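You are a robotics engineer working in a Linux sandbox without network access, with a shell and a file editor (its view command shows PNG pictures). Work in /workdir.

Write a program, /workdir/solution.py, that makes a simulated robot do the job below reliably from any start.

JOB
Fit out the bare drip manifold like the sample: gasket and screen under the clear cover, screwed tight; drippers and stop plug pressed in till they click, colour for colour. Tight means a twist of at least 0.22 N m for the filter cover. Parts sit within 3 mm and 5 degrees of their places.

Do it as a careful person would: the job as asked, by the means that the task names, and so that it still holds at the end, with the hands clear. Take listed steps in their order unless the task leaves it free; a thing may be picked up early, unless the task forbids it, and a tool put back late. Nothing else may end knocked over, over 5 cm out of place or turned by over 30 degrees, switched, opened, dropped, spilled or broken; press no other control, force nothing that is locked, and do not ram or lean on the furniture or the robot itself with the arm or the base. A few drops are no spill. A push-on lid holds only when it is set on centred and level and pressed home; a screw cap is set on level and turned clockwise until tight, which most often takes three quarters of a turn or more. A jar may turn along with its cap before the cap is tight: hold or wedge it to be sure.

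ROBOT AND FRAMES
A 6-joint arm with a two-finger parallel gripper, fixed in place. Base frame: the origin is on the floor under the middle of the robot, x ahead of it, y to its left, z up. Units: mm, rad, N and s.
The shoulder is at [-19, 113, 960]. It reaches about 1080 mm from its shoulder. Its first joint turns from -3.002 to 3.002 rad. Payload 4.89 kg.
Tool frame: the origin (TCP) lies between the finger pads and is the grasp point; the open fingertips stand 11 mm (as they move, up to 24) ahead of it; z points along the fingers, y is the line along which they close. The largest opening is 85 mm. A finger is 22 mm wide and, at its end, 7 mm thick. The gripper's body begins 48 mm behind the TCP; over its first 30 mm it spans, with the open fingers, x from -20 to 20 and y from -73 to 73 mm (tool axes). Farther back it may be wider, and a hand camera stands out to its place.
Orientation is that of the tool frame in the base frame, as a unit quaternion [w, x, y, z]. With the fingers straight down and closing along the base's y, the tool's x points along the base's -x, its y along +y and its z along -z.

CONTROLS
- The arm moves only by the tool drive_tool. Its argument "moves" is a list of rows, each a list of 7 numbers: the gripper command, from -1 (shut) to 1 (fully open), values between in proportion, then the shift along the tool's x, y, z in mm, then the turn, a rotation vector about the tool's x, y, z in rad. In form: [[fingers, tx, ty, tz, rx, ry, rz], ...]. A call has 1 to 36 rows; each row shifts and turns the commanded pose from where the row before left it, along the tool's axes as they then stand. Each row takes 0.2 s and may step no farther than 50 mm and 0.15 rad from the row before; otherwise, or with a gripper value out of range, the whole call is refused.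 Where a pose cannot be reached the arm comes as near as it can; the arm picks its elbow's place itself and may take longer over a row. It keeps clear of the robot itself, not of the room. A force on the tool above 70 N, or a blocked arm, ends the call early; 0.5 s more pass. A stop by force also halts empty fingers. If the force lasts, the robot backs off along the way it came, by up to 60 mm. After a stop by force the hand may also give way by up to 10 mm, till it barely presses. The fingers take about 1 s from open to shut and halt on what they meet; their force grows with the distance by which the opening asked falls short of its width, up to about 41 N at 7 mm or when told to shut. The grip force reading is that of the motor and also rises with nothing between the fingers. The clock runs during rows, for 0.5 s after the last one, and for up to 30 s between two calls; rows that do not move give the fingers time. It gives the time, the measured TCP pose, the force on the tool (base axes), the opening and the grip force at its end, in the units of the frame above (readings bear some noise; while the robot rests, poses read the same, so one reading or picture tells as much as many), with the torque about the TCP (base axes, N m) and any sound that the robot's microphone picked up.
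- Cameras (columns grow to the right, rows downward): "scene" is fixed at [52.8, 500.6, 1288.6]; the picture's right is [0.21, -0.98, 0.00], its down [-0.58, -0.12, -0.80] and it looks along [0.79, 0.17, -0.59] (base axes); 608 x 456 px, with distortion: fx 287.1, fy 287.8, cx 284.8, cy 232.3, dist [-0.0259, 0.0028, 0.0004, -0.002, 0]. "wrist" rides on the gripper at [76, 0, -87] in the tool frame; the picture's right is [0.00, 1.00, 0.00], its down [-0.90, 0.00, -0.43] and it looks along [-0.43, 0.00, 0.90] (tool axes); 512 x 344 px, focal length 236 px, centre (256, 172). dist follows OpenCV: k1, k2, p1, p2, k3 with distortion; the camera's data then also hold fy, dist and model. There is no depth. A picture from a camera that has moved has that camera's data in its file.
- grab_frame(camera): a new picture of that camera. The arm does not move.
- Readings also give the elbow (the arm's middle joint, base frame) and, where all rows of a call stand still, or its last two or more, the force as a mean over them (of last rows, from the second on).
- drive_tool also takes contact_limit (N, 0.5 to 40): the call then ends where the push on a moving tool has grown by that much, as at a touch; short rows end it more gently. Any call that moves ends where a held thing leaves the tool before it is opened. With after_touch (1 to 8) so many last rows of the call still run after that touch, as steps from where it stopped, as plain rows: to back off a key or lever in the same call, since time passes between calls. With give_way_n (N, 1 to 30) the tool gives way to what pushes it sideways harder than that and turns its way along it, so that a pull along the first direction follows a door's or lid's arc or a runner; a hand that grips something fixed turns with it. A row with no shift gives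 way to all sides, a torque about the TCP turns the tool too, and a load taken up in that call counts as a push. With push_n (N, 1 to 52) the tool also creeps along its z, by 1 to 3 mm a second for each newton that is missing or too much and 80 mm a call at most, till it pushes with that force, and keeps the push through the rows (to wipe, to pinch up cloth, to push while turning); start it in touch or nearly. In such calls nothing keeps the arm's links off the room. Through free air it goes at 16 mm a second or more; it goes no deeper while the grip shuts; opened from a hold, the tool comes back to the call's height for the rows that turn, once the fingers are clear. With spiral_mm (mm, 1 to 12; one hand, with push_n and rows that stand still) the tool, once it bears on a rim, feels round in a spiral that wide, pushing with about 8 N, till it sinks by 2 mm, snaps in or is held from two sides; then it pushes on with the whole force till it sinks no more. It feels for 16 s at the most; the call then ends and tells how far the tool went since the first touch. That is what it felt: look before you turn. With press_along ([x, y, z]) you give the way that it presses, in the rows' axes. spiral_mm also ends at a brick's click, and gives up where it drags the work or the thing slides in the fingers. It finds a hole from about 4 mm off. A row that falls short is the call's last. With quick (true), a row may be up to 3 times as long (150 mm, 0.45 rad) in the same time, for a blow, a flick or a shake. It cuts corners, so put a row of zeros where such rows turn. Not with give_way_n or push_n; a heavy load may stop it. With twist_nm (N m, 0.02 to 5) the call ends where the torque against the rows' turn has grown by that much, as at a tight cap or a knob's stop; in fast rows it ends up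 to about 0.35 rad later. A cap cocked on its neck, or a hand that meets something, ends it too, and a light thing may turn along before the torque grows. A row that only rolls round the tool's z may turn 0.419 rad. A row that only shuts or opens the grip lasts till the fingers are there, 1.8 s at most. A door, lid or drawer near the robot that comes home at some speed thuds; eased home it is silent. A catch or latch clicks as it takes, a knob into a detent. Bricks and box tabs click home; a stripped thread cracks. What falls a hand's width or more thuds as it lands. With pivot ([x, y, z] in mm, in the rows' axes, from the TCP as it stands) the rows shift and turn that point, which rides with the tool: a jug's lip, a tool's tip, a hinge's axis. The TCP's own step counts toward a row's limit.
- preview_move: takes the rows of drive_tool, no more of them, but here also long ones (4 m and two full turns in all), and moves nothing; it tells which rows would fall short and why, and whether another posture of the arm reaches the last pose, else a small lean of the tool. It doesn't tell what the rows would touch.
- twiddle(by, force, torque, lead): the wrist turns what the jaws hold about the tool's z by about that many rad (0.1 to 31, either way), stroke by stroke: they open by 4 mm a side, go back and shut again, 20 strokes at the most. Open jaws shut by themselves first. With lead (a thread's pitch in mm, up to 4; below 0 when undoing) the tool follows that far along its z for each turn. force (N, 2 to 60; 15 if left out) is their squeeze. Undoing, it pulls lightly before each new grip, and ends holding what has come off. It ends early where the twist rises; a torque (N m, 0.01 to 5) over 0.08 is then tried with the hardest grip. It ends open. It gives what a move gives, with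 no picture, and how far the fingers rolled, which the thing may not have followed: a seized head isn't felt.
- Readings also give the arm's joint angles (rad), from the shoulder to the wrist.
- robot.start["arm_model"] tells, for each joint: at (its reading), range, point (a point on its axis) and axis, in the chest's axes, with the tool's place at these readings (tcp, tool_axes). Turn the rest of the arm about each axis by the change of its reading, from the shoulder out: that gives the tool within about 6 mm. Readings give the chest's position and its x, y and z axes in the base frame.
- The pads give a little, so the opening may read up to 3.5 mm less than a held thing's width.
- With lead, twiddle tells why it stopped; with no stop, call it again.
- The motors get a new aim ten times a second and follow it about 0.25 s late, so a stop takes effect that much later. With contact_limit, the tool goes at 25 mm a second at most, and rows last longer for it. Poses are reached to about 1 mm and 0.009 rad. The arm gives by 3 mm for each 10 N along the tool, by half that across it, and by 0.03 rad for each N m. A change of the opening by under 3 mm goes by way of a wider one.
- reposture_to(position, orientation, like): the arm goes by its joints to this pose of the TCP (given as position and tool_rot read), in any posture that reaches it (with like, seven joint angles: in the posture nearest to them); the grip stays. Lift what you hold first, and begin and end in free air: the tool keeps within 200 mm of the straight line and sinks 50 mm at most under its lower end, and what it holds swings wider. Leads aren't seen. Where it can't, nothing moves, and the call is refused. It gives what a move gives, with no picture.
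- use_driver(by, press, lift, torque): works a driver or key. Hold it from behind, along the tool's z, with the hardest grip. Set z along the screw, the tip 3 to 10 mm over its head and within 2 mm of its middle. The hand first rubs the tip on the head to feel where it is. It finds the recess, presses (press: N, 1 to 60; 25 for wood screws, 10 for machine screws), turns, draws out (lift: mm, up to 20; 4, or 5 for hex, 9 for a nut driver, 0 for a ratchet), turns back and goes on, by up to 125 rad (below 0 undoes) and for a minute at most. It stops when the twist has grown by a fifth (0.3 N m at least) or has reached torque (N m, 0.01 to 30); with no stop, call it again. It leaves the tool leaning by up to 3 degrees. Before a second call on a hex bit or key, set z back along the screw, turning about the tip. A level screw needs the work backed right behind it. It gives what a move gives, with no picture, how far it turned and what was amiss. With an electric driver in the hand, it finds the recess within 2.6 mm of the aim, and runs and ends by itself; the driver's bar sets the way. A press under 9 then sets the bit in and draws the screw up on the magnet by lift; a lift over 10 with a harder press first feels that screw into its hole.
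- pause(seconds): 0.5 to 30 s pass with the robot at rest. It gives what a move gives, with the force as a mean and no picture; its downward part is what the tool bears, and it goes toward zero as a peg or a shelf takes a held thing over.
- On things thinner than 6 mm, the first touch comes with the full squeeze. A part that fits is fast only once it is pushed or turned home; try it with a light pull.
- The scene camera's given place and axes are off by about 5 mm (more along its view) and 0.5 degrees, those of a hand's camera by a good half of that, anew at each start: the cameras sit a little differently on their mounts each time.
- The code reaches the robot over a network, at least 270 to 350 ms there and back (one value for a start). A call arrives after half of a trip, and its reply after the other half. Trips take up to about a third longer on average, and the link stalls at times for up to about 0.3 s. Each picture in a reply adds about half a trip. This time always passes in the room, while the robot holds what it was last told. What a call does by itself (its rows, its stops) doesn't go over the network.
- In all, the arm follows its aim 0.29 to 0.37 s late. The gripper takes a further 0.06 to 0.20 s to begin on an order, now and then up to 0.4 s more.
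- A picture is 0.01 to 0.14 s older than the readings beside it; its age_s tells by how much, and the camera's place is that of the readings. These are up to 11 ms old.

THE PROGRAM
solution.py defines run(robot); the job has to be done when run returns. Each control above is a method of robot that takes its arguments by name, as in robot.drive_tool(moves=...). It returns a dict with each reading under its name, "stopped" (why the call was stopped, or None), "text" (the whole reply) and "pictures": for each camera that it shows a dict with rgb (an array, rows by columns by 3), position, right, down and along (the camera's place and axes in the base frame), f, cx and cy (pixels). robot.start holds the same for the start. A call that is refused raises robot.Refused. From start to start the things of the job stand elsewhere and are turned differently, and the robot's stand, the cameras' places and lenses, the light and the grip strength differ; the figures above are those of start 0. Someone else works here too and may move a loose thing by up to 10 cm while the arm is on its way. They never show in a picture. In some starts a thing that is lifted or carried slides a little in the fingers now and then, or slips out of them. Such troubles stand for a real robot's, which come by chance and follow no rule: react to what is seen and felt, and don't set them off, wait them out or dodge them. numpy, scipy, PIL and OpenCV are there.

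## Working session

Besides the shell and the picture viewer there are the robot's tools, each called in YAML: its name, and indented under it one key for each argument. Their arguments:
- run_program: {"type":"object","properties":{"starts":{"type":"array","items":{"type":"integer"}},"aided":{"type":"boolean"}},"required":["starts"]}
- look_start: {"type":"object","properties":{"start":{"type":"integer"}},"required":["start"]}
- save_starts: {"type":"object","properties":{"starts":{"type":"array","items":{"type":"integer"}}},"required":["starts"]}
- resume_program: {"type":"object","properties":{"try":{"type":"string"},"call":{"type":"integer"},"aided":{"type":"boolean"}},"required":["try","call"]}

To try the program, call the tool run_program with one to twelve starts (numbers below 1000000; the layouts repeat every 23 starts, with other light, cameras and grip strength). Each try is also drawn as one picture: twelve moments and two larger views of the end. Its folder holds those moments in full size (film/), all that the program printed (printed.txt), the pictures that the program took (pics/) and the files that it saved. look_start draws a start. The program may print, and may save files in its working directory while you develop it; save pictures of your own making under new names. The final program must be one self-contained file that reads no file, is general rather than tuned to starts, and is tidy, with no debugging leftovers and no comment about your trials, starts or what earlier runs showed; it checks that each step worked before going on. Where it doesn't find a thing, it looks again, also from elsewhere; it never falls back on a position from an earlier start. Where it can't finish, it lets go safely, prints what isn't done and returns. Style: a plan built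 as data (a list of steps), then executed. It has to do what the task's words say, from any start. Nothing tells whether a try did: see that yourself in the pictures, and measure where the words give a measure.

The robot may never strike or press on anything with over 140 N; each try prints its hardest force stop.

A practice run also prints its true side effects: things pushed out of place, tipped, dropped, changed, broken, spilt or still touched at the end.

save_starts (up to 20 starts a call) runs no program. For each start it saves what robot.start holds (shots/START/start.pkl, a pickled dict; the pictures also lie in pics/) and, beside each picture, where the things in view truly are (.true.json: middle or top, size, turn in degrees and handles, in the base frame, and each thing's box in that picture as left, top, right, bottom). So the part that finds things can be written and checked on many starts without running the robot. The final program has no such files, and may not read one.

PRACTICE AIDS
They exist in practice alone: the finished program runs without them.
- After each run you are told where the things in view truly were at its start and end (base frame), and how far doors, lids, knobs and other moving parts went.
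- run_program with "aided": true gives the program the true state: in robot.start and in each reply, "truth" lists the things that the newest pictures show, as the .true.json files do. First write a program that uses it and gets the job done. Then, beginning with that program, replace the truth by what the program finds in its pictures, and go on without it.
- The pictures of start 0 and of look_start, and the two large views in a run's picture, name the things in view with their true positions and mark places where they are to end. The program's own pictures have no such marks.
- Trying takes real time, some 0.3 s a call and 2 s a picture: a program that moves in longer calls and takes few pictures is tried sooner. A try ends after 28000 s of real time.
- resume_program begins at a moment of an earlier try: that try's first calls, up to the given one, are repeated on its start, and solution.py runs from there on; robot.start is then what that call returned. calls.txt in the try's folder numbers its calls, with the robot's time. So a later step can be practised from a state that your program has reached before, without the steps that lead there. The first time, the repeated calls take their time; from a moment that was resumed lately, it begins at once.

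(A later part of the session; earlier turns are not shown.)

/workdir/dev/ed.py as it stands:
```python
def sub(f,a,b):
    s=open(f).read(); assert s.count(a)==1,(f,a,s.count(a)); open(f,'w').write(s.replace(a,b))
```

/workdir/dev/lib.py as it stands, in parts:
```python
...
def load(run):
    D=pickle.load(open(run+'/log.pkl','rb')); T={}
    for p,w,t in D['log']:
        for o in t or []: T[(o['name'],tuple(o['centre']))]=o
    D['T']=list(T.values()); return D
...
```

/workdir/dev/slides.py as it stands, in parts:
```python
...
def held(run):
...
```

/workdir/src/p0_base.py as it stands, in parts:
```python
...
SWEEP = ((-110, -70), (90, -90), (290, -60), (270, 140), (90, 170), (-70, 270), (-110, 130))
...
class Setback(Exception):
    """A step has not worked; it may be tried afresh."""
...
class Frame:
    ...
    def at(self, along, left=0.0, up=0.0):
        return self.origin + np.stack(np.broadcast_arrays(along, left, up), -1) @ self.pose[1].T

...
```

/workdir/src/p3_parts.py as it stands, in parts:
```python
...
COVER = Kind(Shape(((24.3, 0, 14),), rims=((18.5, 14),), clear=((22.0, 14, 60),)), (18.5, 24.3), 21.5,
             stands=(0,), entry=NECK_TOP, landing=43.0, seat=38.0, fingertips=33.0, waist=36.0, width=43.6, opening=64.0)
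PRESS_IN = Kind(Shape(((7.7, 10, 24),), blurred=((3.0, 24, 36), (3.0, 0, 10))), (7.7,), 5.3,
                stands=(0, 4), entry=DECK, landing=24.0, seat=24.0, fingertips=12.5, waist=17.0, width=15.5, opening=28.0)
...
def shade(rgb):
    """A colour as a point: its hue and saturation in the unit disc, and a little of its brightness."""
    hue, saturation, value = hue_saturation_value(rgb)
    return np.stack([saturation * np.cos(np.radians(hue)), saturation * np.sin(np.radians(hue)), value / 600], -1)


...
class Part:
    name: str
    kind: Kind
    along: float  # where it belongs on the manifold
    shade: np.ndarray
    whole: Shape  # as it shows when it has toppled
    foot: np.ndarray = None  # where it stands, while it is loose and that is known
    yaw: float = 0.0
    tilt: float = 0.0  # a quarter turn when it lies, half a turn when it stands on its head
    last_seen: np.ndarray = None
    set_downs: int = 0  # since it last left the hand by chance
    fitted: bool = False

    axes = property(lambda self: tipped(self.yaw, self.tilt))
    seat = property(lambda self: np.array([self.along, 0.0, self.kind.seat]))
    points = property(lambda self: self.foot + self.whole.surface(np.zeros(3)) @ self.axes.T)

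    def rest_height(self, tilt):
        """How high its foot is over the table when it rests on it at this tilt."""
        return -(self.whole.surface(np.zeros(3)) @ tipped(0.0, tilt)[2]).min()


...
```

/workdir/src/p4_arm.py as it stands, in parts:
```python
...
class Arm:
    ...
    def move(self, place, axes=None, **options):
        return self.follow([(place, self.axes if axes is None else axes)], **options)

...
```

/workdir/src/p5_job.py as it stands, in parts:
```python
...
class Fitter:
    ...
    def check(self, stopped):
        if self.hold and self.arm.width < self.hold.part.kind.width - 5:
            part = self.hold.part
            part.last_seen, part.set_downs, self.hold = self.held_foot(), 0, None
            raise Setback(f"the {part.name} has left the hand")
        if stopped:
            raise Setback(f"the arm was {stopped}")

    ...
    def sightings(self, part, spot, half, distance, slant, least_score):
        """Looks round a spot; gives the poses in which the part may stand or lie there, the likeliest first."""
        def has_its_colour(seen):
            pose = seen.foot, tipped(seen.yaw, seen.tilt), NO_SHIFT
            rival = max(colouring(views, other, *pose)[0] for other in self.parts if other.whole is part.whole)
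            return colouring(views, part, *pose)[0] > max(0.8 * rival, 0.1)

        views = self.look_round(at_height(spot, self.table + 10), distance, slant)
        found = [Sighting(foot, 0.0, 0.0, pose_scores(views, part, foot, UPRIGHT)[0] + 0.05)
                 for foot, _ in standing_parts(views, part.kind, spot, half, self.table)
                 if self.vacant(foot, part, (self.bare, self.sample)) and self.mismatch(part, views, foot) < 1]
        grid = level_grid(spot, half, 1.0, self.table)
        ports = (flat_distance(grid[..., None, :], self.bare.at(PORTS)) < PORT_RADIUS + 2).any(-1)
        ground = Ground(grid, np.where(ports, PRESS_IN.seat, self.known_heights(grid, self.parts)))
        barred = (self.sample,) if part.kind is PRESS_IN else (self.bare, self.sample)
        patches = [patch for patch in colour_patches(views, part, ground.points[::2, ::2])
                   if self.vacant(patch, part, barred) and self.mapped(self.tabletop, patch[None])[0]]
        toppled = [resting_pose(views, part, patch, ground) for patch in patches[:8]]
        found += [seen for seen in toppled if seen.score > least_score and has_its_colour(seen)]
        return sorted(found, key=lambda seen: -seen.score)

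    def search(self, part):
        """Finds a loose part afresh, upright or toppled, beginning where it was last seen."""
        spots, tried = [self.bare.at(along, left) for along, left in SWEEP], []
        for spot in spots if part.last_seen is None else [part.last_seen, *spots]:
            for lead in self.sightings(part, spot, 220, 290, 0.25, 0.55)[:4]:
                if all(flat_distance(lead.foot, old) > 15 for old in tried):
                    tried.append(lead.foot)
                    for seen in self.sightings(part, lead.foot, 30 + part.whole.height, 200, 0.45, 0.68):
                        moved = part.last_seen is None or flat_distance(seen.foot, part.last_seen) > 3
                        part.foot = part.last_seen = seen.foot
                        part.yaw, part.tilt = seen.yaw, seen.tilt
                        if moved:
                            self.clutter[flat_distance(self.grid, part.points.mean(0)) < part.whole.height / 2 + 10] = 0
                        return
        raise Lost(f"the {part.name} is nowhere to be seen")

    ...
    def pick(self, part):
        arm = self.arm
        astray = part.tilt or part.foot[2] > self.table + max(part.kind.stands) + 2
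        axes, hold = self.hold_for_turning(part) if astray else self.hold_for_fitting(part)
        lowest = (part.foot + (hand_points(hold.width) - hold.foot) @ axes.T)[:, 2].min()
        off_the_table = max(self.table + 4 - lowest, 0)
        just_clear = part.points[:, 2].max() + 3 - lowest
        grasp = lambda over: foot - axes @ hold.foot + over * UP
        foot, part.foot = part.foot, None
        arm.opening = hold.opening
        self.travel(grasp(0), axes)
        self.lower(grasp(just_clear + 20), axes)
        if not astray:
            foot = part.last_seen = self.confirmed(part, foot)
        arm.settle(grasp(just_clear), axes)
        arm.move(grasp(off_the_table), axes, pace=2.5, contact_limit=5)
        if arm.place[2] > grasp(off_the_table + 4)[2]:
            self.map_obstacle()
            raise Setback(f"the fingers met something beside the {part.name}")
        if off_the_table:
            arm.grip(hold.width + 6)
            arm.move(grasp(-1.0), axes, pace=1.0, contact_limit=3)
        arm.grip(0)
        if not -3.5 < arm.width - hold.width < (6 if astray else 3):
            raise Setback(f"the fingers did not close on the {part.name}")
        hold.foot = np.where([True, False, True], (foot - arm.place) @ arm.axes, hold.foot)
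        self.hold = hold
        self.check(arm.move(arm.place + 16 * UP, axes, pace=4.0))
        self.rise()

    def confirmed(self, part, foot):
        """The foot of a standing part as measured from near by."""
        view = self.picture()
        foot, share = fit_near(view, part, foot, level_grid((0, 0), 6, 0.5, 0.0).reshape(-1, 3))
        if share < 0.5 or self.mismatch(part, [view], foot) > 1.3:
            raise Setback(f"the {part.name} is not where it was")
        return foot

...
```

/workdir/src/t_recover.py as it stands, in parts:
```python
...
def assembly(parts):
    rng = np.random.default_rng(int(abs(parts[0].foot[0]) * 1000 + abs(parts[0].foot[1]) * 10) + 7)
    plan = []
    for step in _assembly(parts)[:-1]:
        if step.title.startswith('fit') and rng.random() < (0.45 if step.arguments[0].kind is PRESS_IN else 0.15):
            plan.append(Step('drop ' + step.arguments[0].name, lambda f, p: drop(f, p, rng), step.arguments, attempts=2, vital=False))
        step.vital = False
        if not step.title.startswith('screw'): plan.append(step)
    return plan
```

```bash
cd /workdir && python - <<'E'
exec(open('/workdir/dev/sight.py').read())
for r in (23,24,25,26,27,28):
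    log=pickle.load(open('runs/034_start%d/log.pkl'%r,'rb'))
    T={t['name']:t for e in log[:150] if e[0]=='call' for t in (e[3].get('truth') or [])}
    print(r,T['gasket rest'],T['gasket']['centre'],T['bare drip manifold']['yaw'],T['sample drip manifold']['yaw'])
E
grep -nE "DROP|PLAN|sightings|setback|#" runs/034_start27/trace.txt | sed -n '/PLAN dripper of port 5/,$p' | cut -c1-200 | head -24
```

```text
23 {'name': 'gasket rest', 'centre': [476.0, 470.0, 746.0], 'size': [60.0, 60.0, 12.0], 'yaw': 95.0, 'tilt': 0, 'foot_top_z': [740.0, 752.0]} [423.0, 572.0, 776.0] 93.0 90.0
24 {'name': 'gasket rest', 'centre': [183.0, 568.0, 746.0], 'size': [60.0, 60.0, 12.0], 'yaw': 43.0, 'tilt': 0, 'foot_top_z': [740.0, 752.0]} [238.0, 697.0, 787.0] 48.0 45.0
25 {'name': 'gasket rest', 'centre': [45.0, 652.0, 746.0], 'size': [60.0, 60.0, 12.0], 'yaw': 49.0, 'tilt': 0, 'foot_top_z': [740.0, 752.0]} [80.0, 758.0, 776.0] 46.0 45.0
26 {'name': 'gasket rest', 'centre': [229.0, 604.0, 746.0], 'size': [60.0, 60.0, 12.0], 'yaw': 34.0, 'tilt': 0, 'foot_top_z': [740.0, 752.0]} [260.0, 726.0, 776.0] 48.0 45.0
27 {'name': 'gasket rest', 'centre': [452.0, 687.0, 746.0], 'size': [60.0, 60.0, 12.0], 'yaw': -52.0, 'tilt': 0, 'foot_top_z': [740.0, 752.0]} [443.0, 681.0, 753.0] -48.0 -45.0
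28 {'name': 'gasket rest', 'centre': [114.0, 644.0, 746.0], 'size': [60.0, 60.0, 12.0], 'yaw': 42.0, 'tilt': 0, 'foot_top_z': [740.0, 752.0]} [144.0, 766.0, 776.0] 41.0 45.0
205:    PLAN dripper of port 5 [105. -47.   8.] t90 ax p30 ->90 [ -8.  -17.   27.6]
206:    #765 drive_tool {} [734.9, 369.2, 891.9] [-0.4, -0.2, -0.2] 0.0 thud  stopped in row 10: the held thing left the tool; the commanded pose is now  
207:setback: fit the dripper of port 5: the dripper of port 5 has left the hand
210:    sightings dripper of port 5 [753. 369. 863.] (220, 290) [740.3 366.7 747.3] y28 t90 s0.83
211:    sightings dripper of port 5 [740. 367. 747.] (66, 200) [740.4 366.5 747.3] y27 t90 s0.83
212:    PLAN dripper of port 5 [325. -53.   8.] t90 rad p0 ->90 [-27.   -0.   18.5]
213:setback: fit the dripper of port 5: the dripper of port 5 has left the hand
216:    sightings dripper of port 5 [740. 368. 860.] (220, 290) [821.7 409.  747.3] y22 t90 s0.75
217:    sightings dripper of port 5 [822. 409. 747.] (66, 200) [821.9 408.6 747.3] y21 t90 s0.79
218:    PLAN dripper of port 5 [346.  37.   8.] t90 rad p-30 ->0 [-13.72   0.    31.2 ]
219:    #846 drive_tool {'contact_limit': 3} [797.5, 291.9, 765.9] [0.0, 0.6, 0.1] 15.7   stopped in row 23: the force on the tool changed by as much as was asked; t 
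220:    #847 drive_tool {'push_n': 2} [797.6, 291.9, 765.8] [-0.19, 0.02, 2.23] 15.7    
221:    sightings dripper of port 5 [788. 308. 740.] (220, 290) [788.7 307.5 739.6] y0 t0 s1.03 | [788.7 307.6 739.6] y0 t0 s0.98
222:    sightings dripper of port 5 [789. 308. 740.] (66, 200) [788.7 307.6 739.6] y0 t0 s0.95 | [788.9 307.6 739.6] y0 t0 s0.90
232:    #889 drive_tool {'contact_limit': 4} [647.0, 522.8, 801.5] [-1.1, -4.0, -1.6] 15.7 snap  stopped in row 10: the force on the tool changed by as much as was asked; t 
243:    #910 drive_tool {'contact_limit': 4} [630.9, 540.1, 801.4] [1.4, 4.6, -1.5] 15.6 snap  stopped in row 10: the force on the tool changed by as much as was asked; t 
246:setback: fit the dripper of port 2: the dripper of port 2 is not where it was
249:    sightings dripper of port 2 [735. 388. 740.] (220, 290) [760.1 406.3 747.3] y176 t90 s0.71 | [559.8 628.7 775.9] y87 t61 s0.62 | [554.1 535.5 752.4] y222 t90 s0.56
250:    sightings dripper of port 2 [760. 406. 747.] (66, 200) [760.3 405.9 747.3] y176 t90 s0.81
251:    PLAN dripper of port 2 [327.  19.   8.] t90 rad p0 ->-90 [17.  -0.  18.5]
252:    #958 drive_tool {'contact_limit': 3} [760.2, 357.9, 765.1] [1.0, 0.0, -0.6] 15.4   stopped in row 23: the force on the tool changed by as much as was asked; t 
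253:    #959 drive_tool {'push_n': 2} [760.4, 358.3, 765.0] [-0.42, -0.71, 2.27] 15.4    
254:    sightings dripper of port 2 [745. 367. 747.] (220, 290) [745.6 367.7 747.2] y149 t90 s0.69
255:    sightings dripper of port 2 [746. 368. 747.] (66, 200) [745.5 367.4 747.2] y149 t90 s0.81
```

```bash
cd /workdir && python - <<'E'
exec(open('dev/ed.py').read())
sub('src/p5_job.py','''        barred = (self.sample,) if part.kind is PRESS_IN else (self.bare, self.sample)
''','''        barred = (self.bare, self.sample) if part.kind is COVER else (self.sample,)  # the cover has their colour
''')
sub('src/p5_job.py','''        spots, tried = [self.bare.at(along, left) for along, left in SWEEP], []
''','''        spots, tried = [self.bare.at(along, left) for along, left in SWEEP], []
        sure = 0.55 if np.linalg.norm(part.shade[:2]) > 0.25 else 0.68  # much else is white or grey
''')
sub('src/p5_job.py','200, 0.45, 0.68):','200, 0.35, sure):')
sub('src/p3_parts.py','''    set_downs: int = 0  # since it last left the hand by chance
''','''    set_downs: int = 0  # since it last left the hand by chance
    doubts: int = 0  # how often a near look has not borne out its place since it was last held
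''')
sub('src/p5_job.py','''        astray = part.tilt or part.foot[2] > self.table + max(part.kind.stands) + 2
''','''        astray = part.tilt or part.doubts > 1 or part.foot[2] > self.table + max(part.kind.stands) + 2
''')
sub('src/p5_job.py','''        self.hold = hold
        self.check(arm.move(arm.place + 16''','''        self.hold, part.doubts = hold, 0
        self.check(arm.move(arm.place + 16''')
sub('src/p5_job.py','''> 1.3:
            raise Setback(f"the {part.name} is not where it was")''','''> 1.3:
            part.doubts += 1
            raise Setback(f"the {part.name} is not where it was")''')
sub('src/t_recover.py','+ 7)','+ 8)')
sub('src/t_recover.py','(0.45 if step.arguments[0].kind is PRESS_IN else 0.15)','(0.45 if step.arguments[0].kind is PRESS_IN else 0.3)')
sub('src/t_recover.py','''        step.vital = False
''','')
E
grep -n "" runs/034_start27/trace.txt | sed -n '204,214p' | cut -c1-200; python - <<'E'
import pickle,numpy as np
log=pickle.load(open('/workdir/runs/034_start27/log.pkl','rb')); n=0
for e in log:
    if e[0]=='call':
        n+=1
        if (757<=n<=766 or 786<=n<=815) and e[1]!='grab_frame': r=e[3]; print(n,e[1],len(e[2].get('moves',[])),{k:v for k,v in e[2].items() if k!='moves'},r['position'],r['gripper_width'],r['grip_force'],r.get('heard',''),(r['stopped'] or '')[:40])
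E
```

```text
204:    sightings dripper of port 5 [586. 507. 748.] (66, 200) [586.3 507.8 747.4] y287 t90 s0.69
205:    PLAN dripper of port 5 [105. -47.   8.] t90 ax p30 ->90 [ -8.  -17.   27.6]
206:    #765 drive_tool {} [734.9, 369.2, 891.9] [-0.4, -0.2, -0.2] 0.0 thud  stopped in row 10: the held thing left the tool; the commanded pose is now  
207:setback: fit the dripper of port 5: the dripper of port 5 has left the hand
208:    look_at_manifold manifold d(tool) [ 0.18 -0.46  0.01] dyaw -0.09 share 0.76
209:    look_at_manifold manifold d(tool) [-0.45 -0.07 -0.03] dyaw 0.01 share 0.76
210:    sightings dripper of port 5 [753. 369. 863.] (220, 290) [740.3 366.7 747.3] y28 t90 s0.83
211:    sightings dripper of port 5 [740. 367. 747.] (66, 200) [740.4 366.5 747.3] y27 t90 s0.83
212:    PLAN dripper of port 5 [325. -53.   8.] t90 rad p0 ->90 [-27.   -0.   18.5]
213:setback: fit the dripper of port 5: the dripper of port 5 has left the hand
214:    look_at_manifold manifold d(tool) [0.01 0.18 0.  ] dyaw 0.04 share 0.75
757 drive_tool 18 {} [588.2, 525.9, 876.9] 23.1 0.2  
758 drive_tool 15 {'contact_limit': 8} [589.1, 525.8, 805.1] 23.1 0.0  
759 drive_tool 6 {'contact_limit': 6} [586.0, 525.4, 783.9] 23.1 0.1  
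760 drive_tool 1 {'contact_limit': 6} [588.1, 525.9, 784.1] 23.1 0.1  
761 drive_tool 4 {'contact_limit': 5} [587.9, 526.2, 776.1] 23.1 0.0  
762 drive_tool 1 {} [588.0, 526.2, 776.2] 14.0 22.4  
763 drive_tool 5 {} [588.8, 525.7, 791.8] 14.0 22.8  
764 drive_tool 7 {} [588.1, 527.5, 886.6] 14.0 23.2  
765 drive_tool 10 {} [734.9, 369.2, 891.9] 0.0 18.4 thud stopped in row 10: the held thing left t
766 drive_tool 1 {} [733.6, 371.8, 890.8] 11.9 0.2  
786 drive_tool 28 {} [740.5, 368.5, 876.2] 11.9 0.1  
787 drive_tool 1 {} [740.6, 368.5, 876.2] 11.9 0.0  
789 drive_tool 14 {} [738.1, 366.0, 878.4] 11.9 0.1  
790 drive_tool 1 {} [738.1, 366.0, 878.4] 11.9 0.2  
792 drive_tool 14 {} [742.2, 364.9, 876.6] 11.9 0.1  
793 drive_tool 1 {} [742.2, 364.8, 876.5] 11.9 0.0  
795 drive_tool 14 {} [716.5, 354.7, 875.7] 23.9 0.0  
796 drive_tool 15 {'contact_limit': 8} [716.5, 354.9, 802.2] 23.9 0.0  
797 drive_tool 6 {'contact_limit': 6} [716.3, 354.1, 781.5] 23.9 0.1  
798 drive_tool 6 {'contact_limit': 5} [715.3, 354.1, 768.4] 23.9 0.0  
799 drive_tool 1 {} [715.4, 354.3, 768.7] 21.5 0.0  
800 drive_tool 5 {'contact_limit': 3} [717.3, 354.2, 764.6] 21.5 0.1  
801 drive_tool 1 {} [717.3, 354.2, 764.5] 15.8 23.0  
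802 drive_tool 5 {} [717.2, 354.2, 779.6] 15.8 23.1  
803 drive_tool 7 {} [716.2, 356.2, 877.2] 0.6 1.7  
804 drive_tool 1 {} [716.2, 356.0, 877.0] 13.0 0.0  
805 drive_tool 1 {} [716.2, 356.0, 877.0] 13.0 0.0  
806 drive_tool 12 {} [627.5, 531.0, 890.8] 13.0 0.0  
807 drive_tool 1 {} [627.6, 530.9, 890.9] 13.0 0.1  
809 drive_tool 14 {} [633.6, 575.5, 893.7] 13.0 0.0  
810 drive_tool 1 {} [633.6, 575.4, 893.8] 13.0 0.0  
812 drive_tool 14 {} [594.4, 570.8, 891.5] 13.0 0.1  
813 drive_tool 1 {} [594.4, 570.6, 891.4] 13.0 0.1  
815 drive_tool 30 {} [739.6, 357.8, 942.6] 13.0 0.0  
```

```bash
cd /workdir && cat src/p?_*.py src/t_recover.py src/t_log.py > solution.py && python -m py_compile solution.py
```

```text
(no output)
```

run_program:
  starts: [29,30,31,32,33,34,35,36]
  aided: true

```text
start 29: the program ran to its end; ended at 1567 s after 626 calls; force stops 0; side effects: none; picture: runs/035_start29/film.png
truly, at the start (base frame, mm): bare drip manifold middle [432.0, 530.0, 764.0], turned 0.0 degrees; gasket middle [241.0, 453.0, 754.0], turned -91.0 degrees; filter screen middle [206.0, 760.0, 769.0], turned -136.0 degrees; filter cover middle [219.0, 620.0, 770.0], turned 60.0 degrees; dripper middle [277.0, 601.0, 758.0], turned -172.0 degrees; dripper middle [601.0, 441.0, 758.0], turned 53.0 degrees; stop plug middle [502.0, 453.0, 756.0], turned -90.0 degrees; dripper middle [322.0, 453.0, 762.0], turned -90.0 degrees; dripper middle [607.0, 558.0, 758.0], turned 119.0 degrees; dripper middle [351.0, 411.0, 758.0], turned -3.0 degrees; dripper middle [274.0, 555.0, 758.0], turned -167.0 degrees; mouldy soil block middle [290.0, 720.0, 761.0], turned -70.0 degrees; plastic plant pot middle [240.0, 860.0, 785.0], turned -90.0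 degrees; gasket rest middle [241.0, 453.0, 746.0], turned -1.0 degrees
truly, at the end (base frame, mm): bare drip manifold middle [432.0, 529.0, 764.0], turned 0.0 degrees; gasket middle [341.0, 527.0, 776.0], turned -91.0 degrees; filter screen middle [342.0, 527.0, 803.0], turned 168.0 degrees; filter cover middle [341.0, 526.0, 814.0], turned 65.0 degrees; dripper middle [397.0, 526.0, 782.0], turned 8.0 degrees; dripper middle [421.0, 526.0, 782.0], turned -70.0 degrees; stop plug middle [445.0, 526.0, 776.0], turned -102.0 degrees; dripper middle [469.0, 526.0, 782.0], turned -138.0 degrees; dripper middle [493.0, 526.0, 782.0], turned 26.0 degrees; dripper middle [517.0, 526.0, 782.0], turned -94.0 degrees; dripper middle [541.0, 526.0, 782.0], turned -164.0 degrees; dripper holder middle [431.0, 453.0, 747.0], turned 0.0 degrees; sample drip manifold middle [430.0, 645.0, 789.0], turned 0.0 degrees; gasket rest middle [241.0, 453.0, 746.0], turned -1.0 degrees; mouldy soil block middle [290.0, 720.0, 761.0], turned -70.0 degrees; vermiculite cup middle [380.0, 850.0, 783.0], turned -90.0 degrees
DROP dripper of port 7 seat (array([199.,   2.,  43.]), 0)
setback: drop dripper of port 5: the dripper of port 5 has left the hand
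DROP dripper of port 5 way (array([248.,  42.,   8.]), 91)
setback: fit the dripper of port 5: the dripper of port 5 has left the hand
DROP dripper of port 2 way (array([131., -46.,   8.]), 91)
setback: fit the dripper of port 2: the dripper of port 2 has left the hand
the manifold is fitted out
t 1566.5 pics 127 cpu 365

start 30: the program ran to its end; ended at 2694 s after 1026 calls; force stops 0; side effects: drip blue on the floor; picture: runs/035_start30/film.png
truly, at the start (base frame, mm): bare drip manifold middle [535.0, 537.0, 764.0], turned -2.0 degrees; gasket middle [353.0, 461.0, 754.0], turned -81.0 degrees; filter screen middle [330.0, 537.0, 769.0], turned 115.0 degrees; filter cover middle [336.0, 632.0, 770.0], turned -107.0 degrees; dripper middle [760.0, 459.0, 758.0], turned 69.0 degrees; dripper middle [638.0, 453.0, 762.0], turned -90.0 degrees; stop plug middle [732.0, 535.0, 752.0], turned 14.0 degrees; dripper middle [430.0, 412.0, 758.0], turned 119.0 degrees; dripper middle [379.0, 561.0, 758.0], turned 71.0 degrees; dripper middle [693.0, 512.0, 758.0], turned -179.0 degrees; dripper middle [458.0, 453.0, 762.0], turned -90.0 degrees; gasket rest middle [353.0, 461.0, 746.0], turned 9.0 degrees; mouldy soil block middle [390.0, 720.0, 761.0], turned -70.0 degrees; dripper holder middle [530.0, 453.0, 747.0], turned 0.0 degrees; sample drip manifold middle [530.0, 645.0, 789.0], turned 0.0 degrees; plastic plant pot middle [340.0, 860.0, 785.0], turned -90.0 degrees
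truly, at the end (base frame, mm): bare drip manifold middle [535.0, 537.0, 764.0], turned -2.0 degrees; gasket middle [446.0, 536.0, 776.0], turned -63.0 degrees; filter screen middle [446.0, 538.0, 803.0], turned 120.0 degrees; filter cover middle [445.0, 537.0, 814.0], turned -158.0 degrees; dripper middle [501.0, 535.0, 782.0], turned 46.0 degrees; dripper middle [525.0, 534.0, 782.0], turned -84.0 degrees; stop plug middle [549.0, 533.0, 776.0], turned 2.0 degrees; dripper middle [621.0, 530.0, 782.0], turned 169.0 degrees; dripper middle [645.0, 529.0, 782.0], turned -120.0 degrees; dripper holder middle [531.0, 453.0, 747.0], turned 0.0 degrees; sample drip manifold middle [530.0, 645.0, 789.0], turned 0.0 degrees; gasket rest middle [353.0, 460.0, 746.0], turned 9.0 degrees; mouldy soil block middle [390.0, 720.0, 761.0], turned -70.0 degrees; vermiculite cup middle [480.0, 850.0, 783.0], turned -90.0 degrees; seed dish middle [640.0, 870.0, 753.0], turned -90.0 degrees; plastic plant pot middle [340.0, 860.0, 785.0], turned -90.0 degrees
DROP cover way (array([-111.,  -14.,   23.]), 92)
DROP dripper of port 7 seat (array([198.,  31.,  21.]), 115)
DROP dripper of port 6 seat (array([177.,  -0.,  43.]), 0)
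setback: fit the dripper of port 5: the dripper of port 5 is not where it was
setback: fit the dripper of port 5: the fingers did not close on the dripper of port 5
setback: fit the dripper of port 5: the fingers did not close on the dripper of port 5
setback: fit the dripper of port 5: the fingers did not close on the dripper of port 5
setback: fit the dripper of port 5: the dripper of port 5 has left the hand
setback: fit the dripper of port 5: the fingers met something beside the dripper of port 5
setback: fit the dripper of port 5: the fingers met something beside the dripper of port 5
setback: fit the dripper of port 5: the fingers met something beside the dripper of port 5
setback: fit the dripper of port 5: the fingers met something beside the dripper of port 5
setback: fit the dripper of port 5: the fingers met something beside the dripper of port 5
DROP dripper of port 4 seat None
DROP dripper of port 1 way (array([79., -0., 42.]), 0)
setback: fit the dripper of port 1: the dripper of port 1 has left the hand
not fitted: the dripper of port 5
not fitted: the dripper of port 4
the manifold is fitted out
t 2693.9 pics 225 cpu 601

start 31: the program ran to its end; ended at 3038 s after 1087 calls; force stops 0; side effects: none; picture: runs/035_start31/film.png
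truly, at the start (base frame, mm): bare drip manifold middle [310.0, 722.0, 764.0], turned 45.0 degrees; gasket middle [225.0, 536.0, 754.0], turned -45.0 degrees; filter screen middle [161.0, 614.0, 769.0], turned 29.0 degrees; filter cover middle [46.0, 686.0, 770.0], turned 146.0 degrees; dripper middle [354.0, 651.0, 762.0], turned -44.0 degrees; dripper middle [429.0, 728.0, 762.0], turned -44.0 degrees; stop plug middle [429.0, 911.0, 752.0], turned 100.0 degrees; dripper middle [279.0, 573.0, 762.0], turned -44.0 degrees; dripper middle [371.0, 599.0, 758.0], turned -38.0 degrees; dripper middle [462.0, 763.0, 758.0], turned -99.0 degrees; dripper middle [307.0, 536.0, 758.0], turned -32.0 degrees; gasket rest middle [225.0, 536.0, 746.0], turned 45.0 degrees; dripper holder middle [354.0, 651.0, 747.0], turned 46.0 degrees
truly, at the end (base frame, mm): bare drip manifold middle [310.0, 722.0, 764.0], turned 45.0 degrees; gasket middle [249.0, 656.0, 776.0], turned -105.0 degrees; filter screen middle [249.0, 656.0, 803.0], turned -118.0 degrees; filter cover middle [249.0, 656.0, 814.0], turned -28.0 degrees; dripper middle [288.0, 696.0, 782.0], turned -91.0 degrees; dripper middle [366.0, 690.0, 751.0], turned -74.0 degrees; stop plug middle [322.0, 730.0, 776.0], turned 120.0 degrees; dripper middle [339.0, 747.0, 782.0], turned 122.0 degrees; dripper middle [356.0, 763.0, 782.0], turned -117.0 degrees; dripper middle [373.0, 780.0, 782.0], turned -99.0 degrees; dripper middle [390.0, 797.0, 782.0], turned -111.0 degrees; sample drip manifold middle [237.0, 796.0, 789.0], turned 45.0 degrees; dripper holder middle [360.0, 645.0, 747.0], turned 42.0 degrees; gasket rest middle [225.0, 536.0, 746.0], turned 45.0 degrees; mouldy soil block middle [85.0,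 750.0, 761.0], turned -25.0 degrees; vermiculite cup middle [42.0, 907.0, 783.0], turned -45.0 degrees
DROP gasket seat (array([ 4.,  1., 46.]), 24)
DROP screen seat (array([  1., -79.,  23.]), 90)
setback: fit the screen: the fingers met something beside the screen
DROP dripper of port 5 rise (array([176.,   1.,  42.]), 0)
DROP dripper of port 4 seat (array([152.,   1.,  42.]), 0)
DROP dripper of port 2 way (array([128.,   0.,  42.]), 0)
setback: fit the dripper of port 2: the dripper of port 2 is nowhere to be seen
setback: fit the dripper of port 1: the dripper of port 1 is not where it was
setback: fit the stop plug: the fingers did not close on the stop plug
not fitted: the dripper of port 2
the manifold is fitted out
t 3037.8 pics 237 cpu 729

start 32: the program ran to its end; ended at 1696 s after 731 calls; force stops 0; side effects: none; picture: runs/035_start32/film.png
truly, at the start (base frame, mm): bare drip manifold middle [689.0, 507.0, 764.0], turned -47.0 degrees; gasket middle [490.0, 579.0, 754.0], turned -141.0 degrees; filter screen middle [522.0, 642.0, 769.0], turned 155.0 degrees; filter cover middle [617.0, 743.0, 770.0], turned -138.0 degrees; dripper middle [636.0, 408.0, 762.0], turned -138.0 degrees; dripper middle [806.0, 315.0, 758.0], turned -10.0 degrees; stop plug middle [857.0, 283.0, 752.0], turned -21.0 degrees; dripper middle [563.0, 488.0, 762.0], turned -138.0 degrees; dripper middle [756.0, 311.0, 758.0], turned 22.0 degrees; dripper middle [638.0, 669.0, 758.0], turned -86.0 degrees; dripper middle [571.0, 604.0, 758.0], turned 94.0 degrees; gasket rest middle [490.0, 579.0, 746.0], turned -51.0 degrees; dripper holder middle [636.0, 408.0, 747.0], turned -48.0 degrees
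truly, at the end (base frame, mm): bare drip manifold middle [688.0, 507.0, 764.0], turned -46.0 degrees; gasket middle [623.0, 569.0, 776.0], turned 58.0 degrees; filter screen middle [623.0, 570.0, 803.0], turned -1.0 degrees; filter cover middle [623.0, 570.0, 814.0], turned 133.0 degrees; dripper middle [662.0, 530.0, 782.0], turned 45.0 degrees; dripper middle [679.0, 512.0, 782.0], turned -92.0 degrees; stop plug middle [695.0, 495.0, 776.0], turned -33.0 degrees; dripper middle [712.0, 478.0, 782.0], turned -96.0 degrees; dripper middle [729.0, 461.0, 782.0], turned -2.0 degrees; dripper middle [746.0, 443.0, 782.0], turned -108.0 degrees; dripper middle [762.0, 426.0, 782.0], turned -110.0 degrees; sample drip manifold middle [760.0, 576.0, 789.0], turned -45.0 degrees; dripper holder middle [635.0, 408.0, 747.0], turned -48.0 degrees; gasket rest middle [490.0, 579.0, 746.0], turned -51.0 degrees; mouldy soil block middle [714.0, 728.0, 761.0], turned -115.0 degrees; vermiculite cup middle [870.0, 757.0, 783.0], turned -135.0 degrees
DROP dripper of port 6 way (array([63.,  6., 52.]), 0)
setback: fit the dripper of port 6: the dripper of port 6 has left the hand
setback: fit the dripper of port 6: the dripper of port 6 has left the hand
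setback: fit the dripper of port 2: the dripper of port 2 is not where it was
setback: fit the dripper of port 2: the seat of the dripper of port 2 is not where it was
DROP dripper of port 1 rise (array([80.,  0., 42.]), 0)
the manifold is fitted out
t 1695.4 pics 147 cpu 266

start 33: the program ran to its end; ended at 3217 s after 1290 calls; force stops 0; side effects: none; picture: runs/035_start33/film.png
truly, at the start (base frame, mm): bare drip manifold middle [239.0, 793.0, 764.0], turned 45.0 degrees; gasket middle [147.0, 591.0, 754.0], turned -40.0 degrees; filter screen middle [39.0, 760.0, 769.0], turned 62.0 degrees; filter cover middle [80.0, 646.0, 770.0], turned 114.0 degrees; dripper middle [117.0, 699.0, 758.0], turned -164.0 degrees; dripper middle [340.0, 929.0, 758.0], turned -1.0 degrees; stop plug middle [345.0, 779.0, 756.0], turned -38.0 degrees; dripper middle [233.0, 638.0, 762.0], turned -38.0 degrees; dripper middle [278.0, 694.0, 762.0], turned -38.0 degrees; dripper middle [488.0, 886.0, 758.0], turned -9.0 degrees; dripper middle [75.0, 738.0, 758.0], turned 67.0 degrees
truly, at the end (base frame, mm): bare drip manifold middle [239.0, 792.0, 764.0], turned 45.0 degrees; gasket middle [177.0, 726.0, 776.0], turned 68.0 degrees; filter screen middle [178.0, 727.0, 803.0], turned 131.0 degrees; filter cover middle [177.0, 726.0, 814.0], turned 125.0 degrees; dripper middle [217.0, 766.0, 782.0], turned -118.0 degrees; dripper middle [234.0, 783.0, 782.0], turned -164.0 degrees; stop plug middle [251.0, 800.0, 776.0], turned -50.0 degrees; dripper middle [268.0, 817.0, 782.0], turned 30.0 degrees; dripper middle [285.0, 834.0, 782.0], turned -26.0 degrees; dripper middle [302.0, 851.0, 782.0], turned 118.0 degrees; dripper middle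 [319.0, 868.0, 782.0], turned 148.0 degrees; sample drip manifold middle [166.0, 866.0, 789.0], turned 45.0 degrees; dripper holder middle [300.0, 723.0, 747.0], turned 52.0 degrees; mouldy soil block middle [14.0, 820.0, 761.0], turned -25.0 degrees; gasket rest middle [148.0, 591.0, 746.0], turned 50.0 degrees; vermiculite cup middle [-15.0, 976.0, 783.0], turned -45.0 degrees
DROP gasket rise (array([-92., -32.,   4.]), 175)
DROP dripper of port 7 rise (array([-100.,   35.,    8.]), 91)
DROP dripper of port 6 seat (array([200.,  -0.,  42.]), 0)
setback: fit the dripper of port 6: the dripper of port 6 has left the hand
setback: fit the dripper of port 6: the fingers did not close on the dripper of port 6
setback: fit the dripper of port 6: the fingers did not close on the dripper of port 6
setback: fit the dripper of port 6: the fingers did not close on the dripper of port 6
setback: fit the dripper of port 6: the fingers did not close on the dripper of port 6
setback: fit the dripper of port 6: the fingers did not close on the dripper of port 6
setback: fit the dripper of port 6: the dripper of port 6 has left the hand
setback: fit the dripper of port 6: the fingers did not close on the dripper of port 6
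setback: fit the dripper of port 6: the fingers did not close on the dripper of port 6
DROP dripper of port 4 way (array([ 86., -61.,  11.]), 60)
DROP dripper of port 2 rise (array([258.,  37.,   8.]), 91)
DROP dripper of port 1 way (array([-15.,  15., 122.]), 0)
the manifold is fitted out
t 3216.7 pics 287 cpu 588

start 34: the program ran to its end; ended at 1129 s after 493 calls; force stops 0; side effects: none; picture: runs/035_start34/film.png
truly, at the start (base frame, mm): bare drip manifold middle [158.0, 837.0, 764.0], turned 45.0 degrees; gasket middle [39.0, 621.0, 754.0], turned -46.0 degrees; filter screen middle [139.0, 649.0, 769.0], turned -60.0 degrees; filter cover middle [-94.0, 743.0, 770.0], turned -45.0 degrees; dripper middle [229.0, 741.0, 758.0], turned -49.0 degrees; dripper middle [316.0, 858.0, 758.0], turned 136.0 degrees; stop plug middle [246.0, 817.0, 756.0], turned -45.0 degrees; dripper middle [119.0, 689.0, 762.0], turned -45.0 degrees; dripper middle [75.0, 671.0, 758.0], turned -51.0 degrees; dripper middle [221.0, 791.0, 762.0], turned -45.0 degrees; dripper middle [145.0, 715.0, 762.0], turned -45.0 degrees; gasket rest middle [39.0, 621.0, 746.0], turned 44.0 degrees; dripper holder middle [196.0, 766.0, 747.0], turned 45.0 degrees; sample drip manifold middle [60.0, 902.0, 789.0], turned 45.0 degrees; mouldy soil block middle [-92.0, 856.0, 761.0], turned -25.0 degrees
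truly, at the end (base frame, mm): bare drip manifold middle [158.0, 837.0, 764.0], turned 45.0 degrees; gasket middle [96.0, 770.0, 776.0], turned -48.0 degrees; filter screen middle [86.0, 769.0, 808.0], turned -74.0 degrees; filter cover middle [74.0, 767.0, 812.0], turned -101.0 degrees; dripper middle [136.0, 810.0, 782.0], turned 58.0 degrees; dripper middle [153.0, 827.0, 782.0], turned 148.0 degrees; stop plug middle [170.0, 844.0, 776.0], turned -63.0 degrees; dripper middle [187.0, 862.0, 782.0], turned -74.0 degrees; dripper middle [204.0, 879.0, 782.0], turned -46.0 degrees; dripper middle [220.0, 896.0, 782.0], turned 135.0 degrees; dripper middle [237.0, 913.0, 782.0], turned -63.0 degrees; dripper holder middle [196.0, 765.0, 747.0], turned 45.0 degrees; sample drip manifold middle [60.0, 902.0, 789.0], turned 45.0 degrees; mouldy soil block middle [-92.0, 856.0, 761.0], turned -25.0 degrees; gasket rest middle [39.0, 621.0, 746.0], turned 44.0 degrees; vermiculite cup middle [-121.0, 1011.0, 783.0], turned -45.0 degrees
DROP cover seat (array([ 8., -8., 74.]), 20)
DROP dripper of port 5 seat (array([151.,  -0.,  43.]), 0)
DROP dripper of port 1 seat (array([80.,  0., 42.]), 0)
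setback: fit the dripper of port 1: the fingers met something beside the dripper of port 1
the manifold is fitted out
t 1129.2 pics 96 cpu 190

start 35: the program ran to its end; ended at 1337 s after 566 calls; force stops 0; side effects: none; picture: runs/035_start35/film.png
truly, at the start (base frame, mm): bare drip manifold middle [488.0, 595.0, 764.0], turned 1.0 degrees; gasket middle [297.0, 503.0, 754.0], turned -93.0 degrees; filter screen middle [361.0, 469.0, 769.0], turned -87.0 degrees; filter cover middle [287.0, 600.0, 770.0], turned -5.0 degrees; dripper middle [735.0, 525.0, 758.0], turned 41.0 degrees; dripper middle [657.0, 669.0, 758.0], turned -66.0 degrees; stop plug middle [622.0, 474.0, 752.0], turned -130.0 degrees; dripper middle [361.0, 516.0, 762.0], turned -90.0 degrees; dripper middle [651.0, 551.0, 758.0], turned 168.0 degrees; dripper middle [505.0, 515.0, 762.0], turned -90.0 degrees; dripper middle [332.0, 657.0, 758.0], turned 22.0 degrees; gasket rest middle [297.0, 503.0, 746.0], turned -3.0 degrees
truly, at the end (base frame, mm): bare drip manifold middle [488.0, 595.0, 764.0], turned 1.0 degrees; gasket middle [388.0, 542.0, 757.0], turned -32.0 degrees; filter screen middle [361.0, 469.0, 769.0], turned -87.0 degrees; filter cover middle [287.0, 600.0, 770.0], turned -5.0 degrees; dripper middle [735.0, 525.0, 758.0], turned 41.0 degrees; dripper middle [657.0, 669.0, 758.0], turned -66.0 degrees; dripper middle [364.0, 501.0, 762.0], turned -71.0 degrees; dripper middle [651.0, 551.0, 758.0], turned 168.0 degrees; dripper middle [506.0, 511.0, 762.0], turned -86.0 degrees; dripper middle [332.0, 657.0, 758.0], turned 22.0 degrees; dripper holder middle [471.0, 508.0, 747.0], turned 4.0 degrees; gasket rest middle [297.0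, 503.0, 746.0], turned -3.0 degrees; sample drip manifold middle [480.0, 695.0, 789.0], turned 0.0 degrees; mouldy soil block middle [340.0, 770.0, 761.0], turned -70.0 degrees; vermiculite cup middle [430.0, 900.0, 783.0], turned -90.0 degrees; plastic plant pot middle [290.0, 910.0, 785.0], turned -90.0 degrees
DROP gasket way (array([-26., -20.,  32.]), 52)
setback: fit the gasket: the fingers did not close on the gasket
setback: fit the gasket: the fingers did not close on the gasket
setback: fit the gasket: the fingers did not close on the gasket
setback: fit the gasket: the fingers did not close on the gasket
setback: fit the gasket: the fingers did not close on the gasket
setback: fit the gasket: the fingers did not close on the gasket
setback: fit the gasket: the fingers did not close on the gasket
setback: fit the gasket: the fingers did not close on the gasket
setback: fit the gasket: the fingers did not close on the gasket
setback: fit the gasket: the fingers did not close on the gasket
not done: fit the gasket
not done: fit the screen
not done: drop cover
not done: fit the cover
not done: fit the dripper of port 7
not done: fit the dripper of port 6
not done: fit the dripper of port 5
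not done: drop dripper of port 4
not done: fit the dripper of port 4
not done: drop dripper of port 2
not done: fit the dripper of port 2
not done: drop dripper of port 1
not done: fit the dripper of port 1
not done: fit the stop plug
not fitted: the gasket
not fitted: the screen
not fitted: the cover
not fitted: the dripper of port 7
not fitted: the dripper of port 6
not fitted: the dripper of port 5
not fitted: the dripper of port 4
not fitted: the dripper of port 2
not fitted: the dripper of port 1
not fitted: the stop plug
t 1337.3 pics 160 cpu 135

start 36: the program ran to its end; ended at 1085 s after 485 calls; force stops 0; side effects: drip purple on the floor; picture: runs/035_start36/film.png
truly, at the start (base frame, mm): bare drip manifold middle [269.0, 646.0, 764.0], turned 92.0 degrees; gasket middle [330.0, 438.0, 754.0], turned 0.0 degrees; filter screen middle [387.0, 441.0, 769.0], turned 79.0 degrees; filter cover middle [83.0, 418.0, 770.0], turned -16.0 degrees; dripper middle [346.0, 821.0, 758.0], turned 31.0 degrees; dripper middle [244.0, 830.0, 758.0], turned -80.0 degrees; stop plug middle [302.0, 852.0, 752.0], turned 143.0 degrees; dripper middle [274.0, 480.0, 758.0], turned -158.0 degrees; dripper middle [347.0, 594.0, 762.0], turned 0.0 degrees; dripper middle [392.0, 709.0, 758.0], turned -168.0 degrees; dripper middle [388.0, 516.0, 758.0], turned -164.0 degrees; plastic plant pot middle [-60.0, 440.0, 785.0], turned 0.0 degrees; vermiculite cup middle [-50.0, 580.0, 783.0], turned 0.0 degrees; plastic plant pot middle [-200.0, 450.0, 785.0], turned 0.0 degrees; mouldy soil block middle [80.0, 490.0, 761.0], turned 20.0 degrees; plant label middle [-208.0, 666.0, 741.0], turned 3.0 degrees
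truly, at the end (base frame, mm): bare drip manifold middle [268.0, 646.0, 764.0], turned 92.0 degrees; gasket middle [273.0, 556.0, 776.0], turned 44.0 degrees; filter screen middle [273.0, 555.0, 803.0], turned 82.0 degrees; filter cover middle [274.0, 556.0, 814.0], turned 7.0 degrees; dripper middle [272.0, 612.0, 782.0], turned 8.0 degrees; dripper middle [271.0, 636.0, 782.0], turned -97.0 degrees; stop plug middle [271.0, 660.0, 776.0], turned 149.0 degrees; dripper middle [270.0, 684.0, 782.0], turned -127.0 degrees; dripper middle [347.0, 594.0, 762.0], turned 15.0 degrees; dripper middle [268.0, 756.0, 782.0], turned -86.0 degrees; dripper holder middle [347.0, 630.0, 747.0], turned 90.0 degrees; sample drip manifold middle [155.0, 630.0, 789.0], turned 90.0 degrees; gasket rest middle [330.0, 438.0, 746.0], turned 90.0 degrees; plastic plant pot middle [-60.0, 440.0, 785.0], turned 0.0 degrees
DROP dripper of port 6 rise (array([200.,  -0.,  42.]), 0)
setback: fit the dripper of port 6: the dripper of port 6 is nowhere to be seen
DROP dripper of port 5 rise None
DROP dripper of port 4 seat (array([152.,  12.,  42.]), 91)
setback: fit the dripper of port 2: the seat of the dripper of port 2 is not where it was
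not fitted: the dripper of port 6
not fitted: the dripper of port 5
the manifold is fitted out
t 1084.6 pics 101 cpu 112
```

```bash
cd /workdir && cat > dev/grips.py <<'E'
import pickle,sys,numpy as np,re
for run in sys.argv[1:]:
    print('==',run)
    log=pickle.load(open('/workdir/runs/%s/log.pkl'%run,'rb')); n=0; stack=[]; held=None
    for e in log:
        if e[0]=='enter': stack.append(e[1]); name=e[2][0] if e[1]=='pick' else name if 'name' in dir() else ''
        if e[0]=='leave':
            stack.pop()
        if e[0]=='call':
            n+=1; r=e[3]
            if e[1]!='drive_tool': continue
            g=e[2]['moves'][0][0]
            if g==-1 and held is None and 'pick' in stack: held=(n,name[-8:],r['gripper_width'],r['grip_force'],r['t'],r['position'][2])
            elif held and g==-1 and r['gripper_width']<held[2]-4:
                print('SLIP',held,'at call',n,'dt %.0f'%(r['t']-held[4]),stack[-1:],r['position'],r.get('heard',''),(r['stopped'] or '')[:30]); held=(0,0,-9,0,0)
            elif held and g>-1: held=None
E
python dev/grips.py 035_start29 035_start30 035_start32 035_start33; for s in 29 32; do grep -nE "DROP|PLAN|setback" runs/035_start$s/trace.txt | cut -c1-140; done
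```

```text
== 035_start29
SLIP (196, 'f port 5', 15.6, 36.5, 382.2, 777.1) at call 198 dt 4 ['pick'] [607.7, 557.9, 888.3] thud 
SLIP (313, 'f port 5', 15.8, 37.2, 731.5, 766.3) at call 318 dt 21 ['set_down'] [661.2, 530.1, 800.1]  stopped in row 18: the held th
SLIP (450, 'f port 2', 13.2, 36.5, 1086.7, 778.6) at call 451 dt 1 ['pick'] [471.6, 483.9, 780.9]  stopped in row 3: the held thi
== 035_start30
SLIP (541, 'f port 5', 15.3, 39.6, 1492.4, 772.7) at call 545 dt 14 ['set_down'] [705.5, 600.9, 882.5] thud stopped in row 3: the held thi
SLIP (947, 'f port 1', 15.6, 39.9, 2510.1, 767.5) at call 952 dt 21 ['set_down'] [799.4, 454.7, 789.1]  stopped in row 19: the held th
== 035_start32
SLIP (247, 'f port 6', 15.5, 39.9, 529.6, 778.0) at call 250 dt 8 ['insert'] [810.0, 404.5, 889.9] thud stopped in row 12: the held th
SLIP (330, 'f port 6', 15.6, 40.7, 727.7, 767.0) at call 332 dt 4 ['pick'] [841.6, 378.0, 878.7] thud 
== 035_start33
SLIP (360, 'f port 6', 13.4, 23.9, 833.2, 778.0) at call 361 dt 2 ['pick'] [285.4, 898.2, 781.2]  stopped in row 4: the held thi
SLIP (645, 'f port 6', 13.5, 23.8, 1544.0, 777.8) at call 646 dt 2 ['pick'] [285.5, 900.2, 783.1]  stopped in row 4: the held thi
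47:DROP dripper of port 7 seat (array([199.,   2.,  43.]), 0)
67:setback: drop dripper of port 5: the dripper of port 5 has left the hand
71:DROP dripper of port 5 way (array([248.,  42.,   8.]), 91)
80:    PLAN dripper of port 5 [247.  42.   8.] t90 rad p0 ->90 [-17.   -0.   18.5]
85:    PLAN dripper of port 5 [301.  47.   8.] t90 rad p-30 ->0 [-13.72  -0.    31.2 ]
87:setback: fit the dripper of port 5: the dripper of port 5 has left the hand
116:DROP dripper of port 2 way (array([131., -46.,   8.]), 91)
125:    PLAN dripper of port 2 [131. -45.   8.] t90 ax p-10 ->90 [  8.  -17.   27.6]
127:setback: fit the dripper of port 2: the dripper of port 2 has left the hand
137:    PLAN dripper of port 2 [133. -43.   8.] t90 ax p-10 ->90 [  7.  -17.   27.6]
142:    PLAN dripper of port 2 [301.  79.   8.] t90 rad p-30 ->0 [-12.72  -0.    31.2 ]
61:DROP dripper of port 6 way (array([63.,  6., 52.]), 0)
70:    PLAN dripper of port 6 [63.  6. 52.] t0 rad p0 ->0 [ 0.  0. 39.]
77:setback: fit the dripper of port 6: the dripper of port 6 has left the hand
87:    PLAN dripper of port 6 [258.  18.   8.] t90 rad p0 ->90 [-17.   -0.   18.5]
92:    PLAN dripper of port 6 [294.  31.   8.] t90 rad p-30 ->0 [-12.72  -0.    31.2 ]
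94:setback: fit the dripper of port 6: the dripper of port 6 has left the hand
99:    PLAN dripper of port 6 [266. -19.   8.] t90 rad p0 ->-90 [18.  -0.  18.5]
104:    PLAN dripper of port 6 [306.  28.   8.] t90 rad p-30 ->0 [-12.72  -0.    31.2 ]
143:setback: fit the dripper of port 2: the dripper of port 2 is not where it was
148:    PLAN dripper of port 2 [330. -62.   8.] t90 rad p0 ->90 [-17.    0.   18.5]
153:    PLAN dripper of port 2 [294.  31.   8.] t90 rad p-30 ->0 [-12.72  -0.    31.2 ]
167:setback: fit the dripper of port 2: the seat of the dripper of port 2 is not where it was
182:DROP dripper of port 1 rise (array([80.,  0., 42.]), 0)
```

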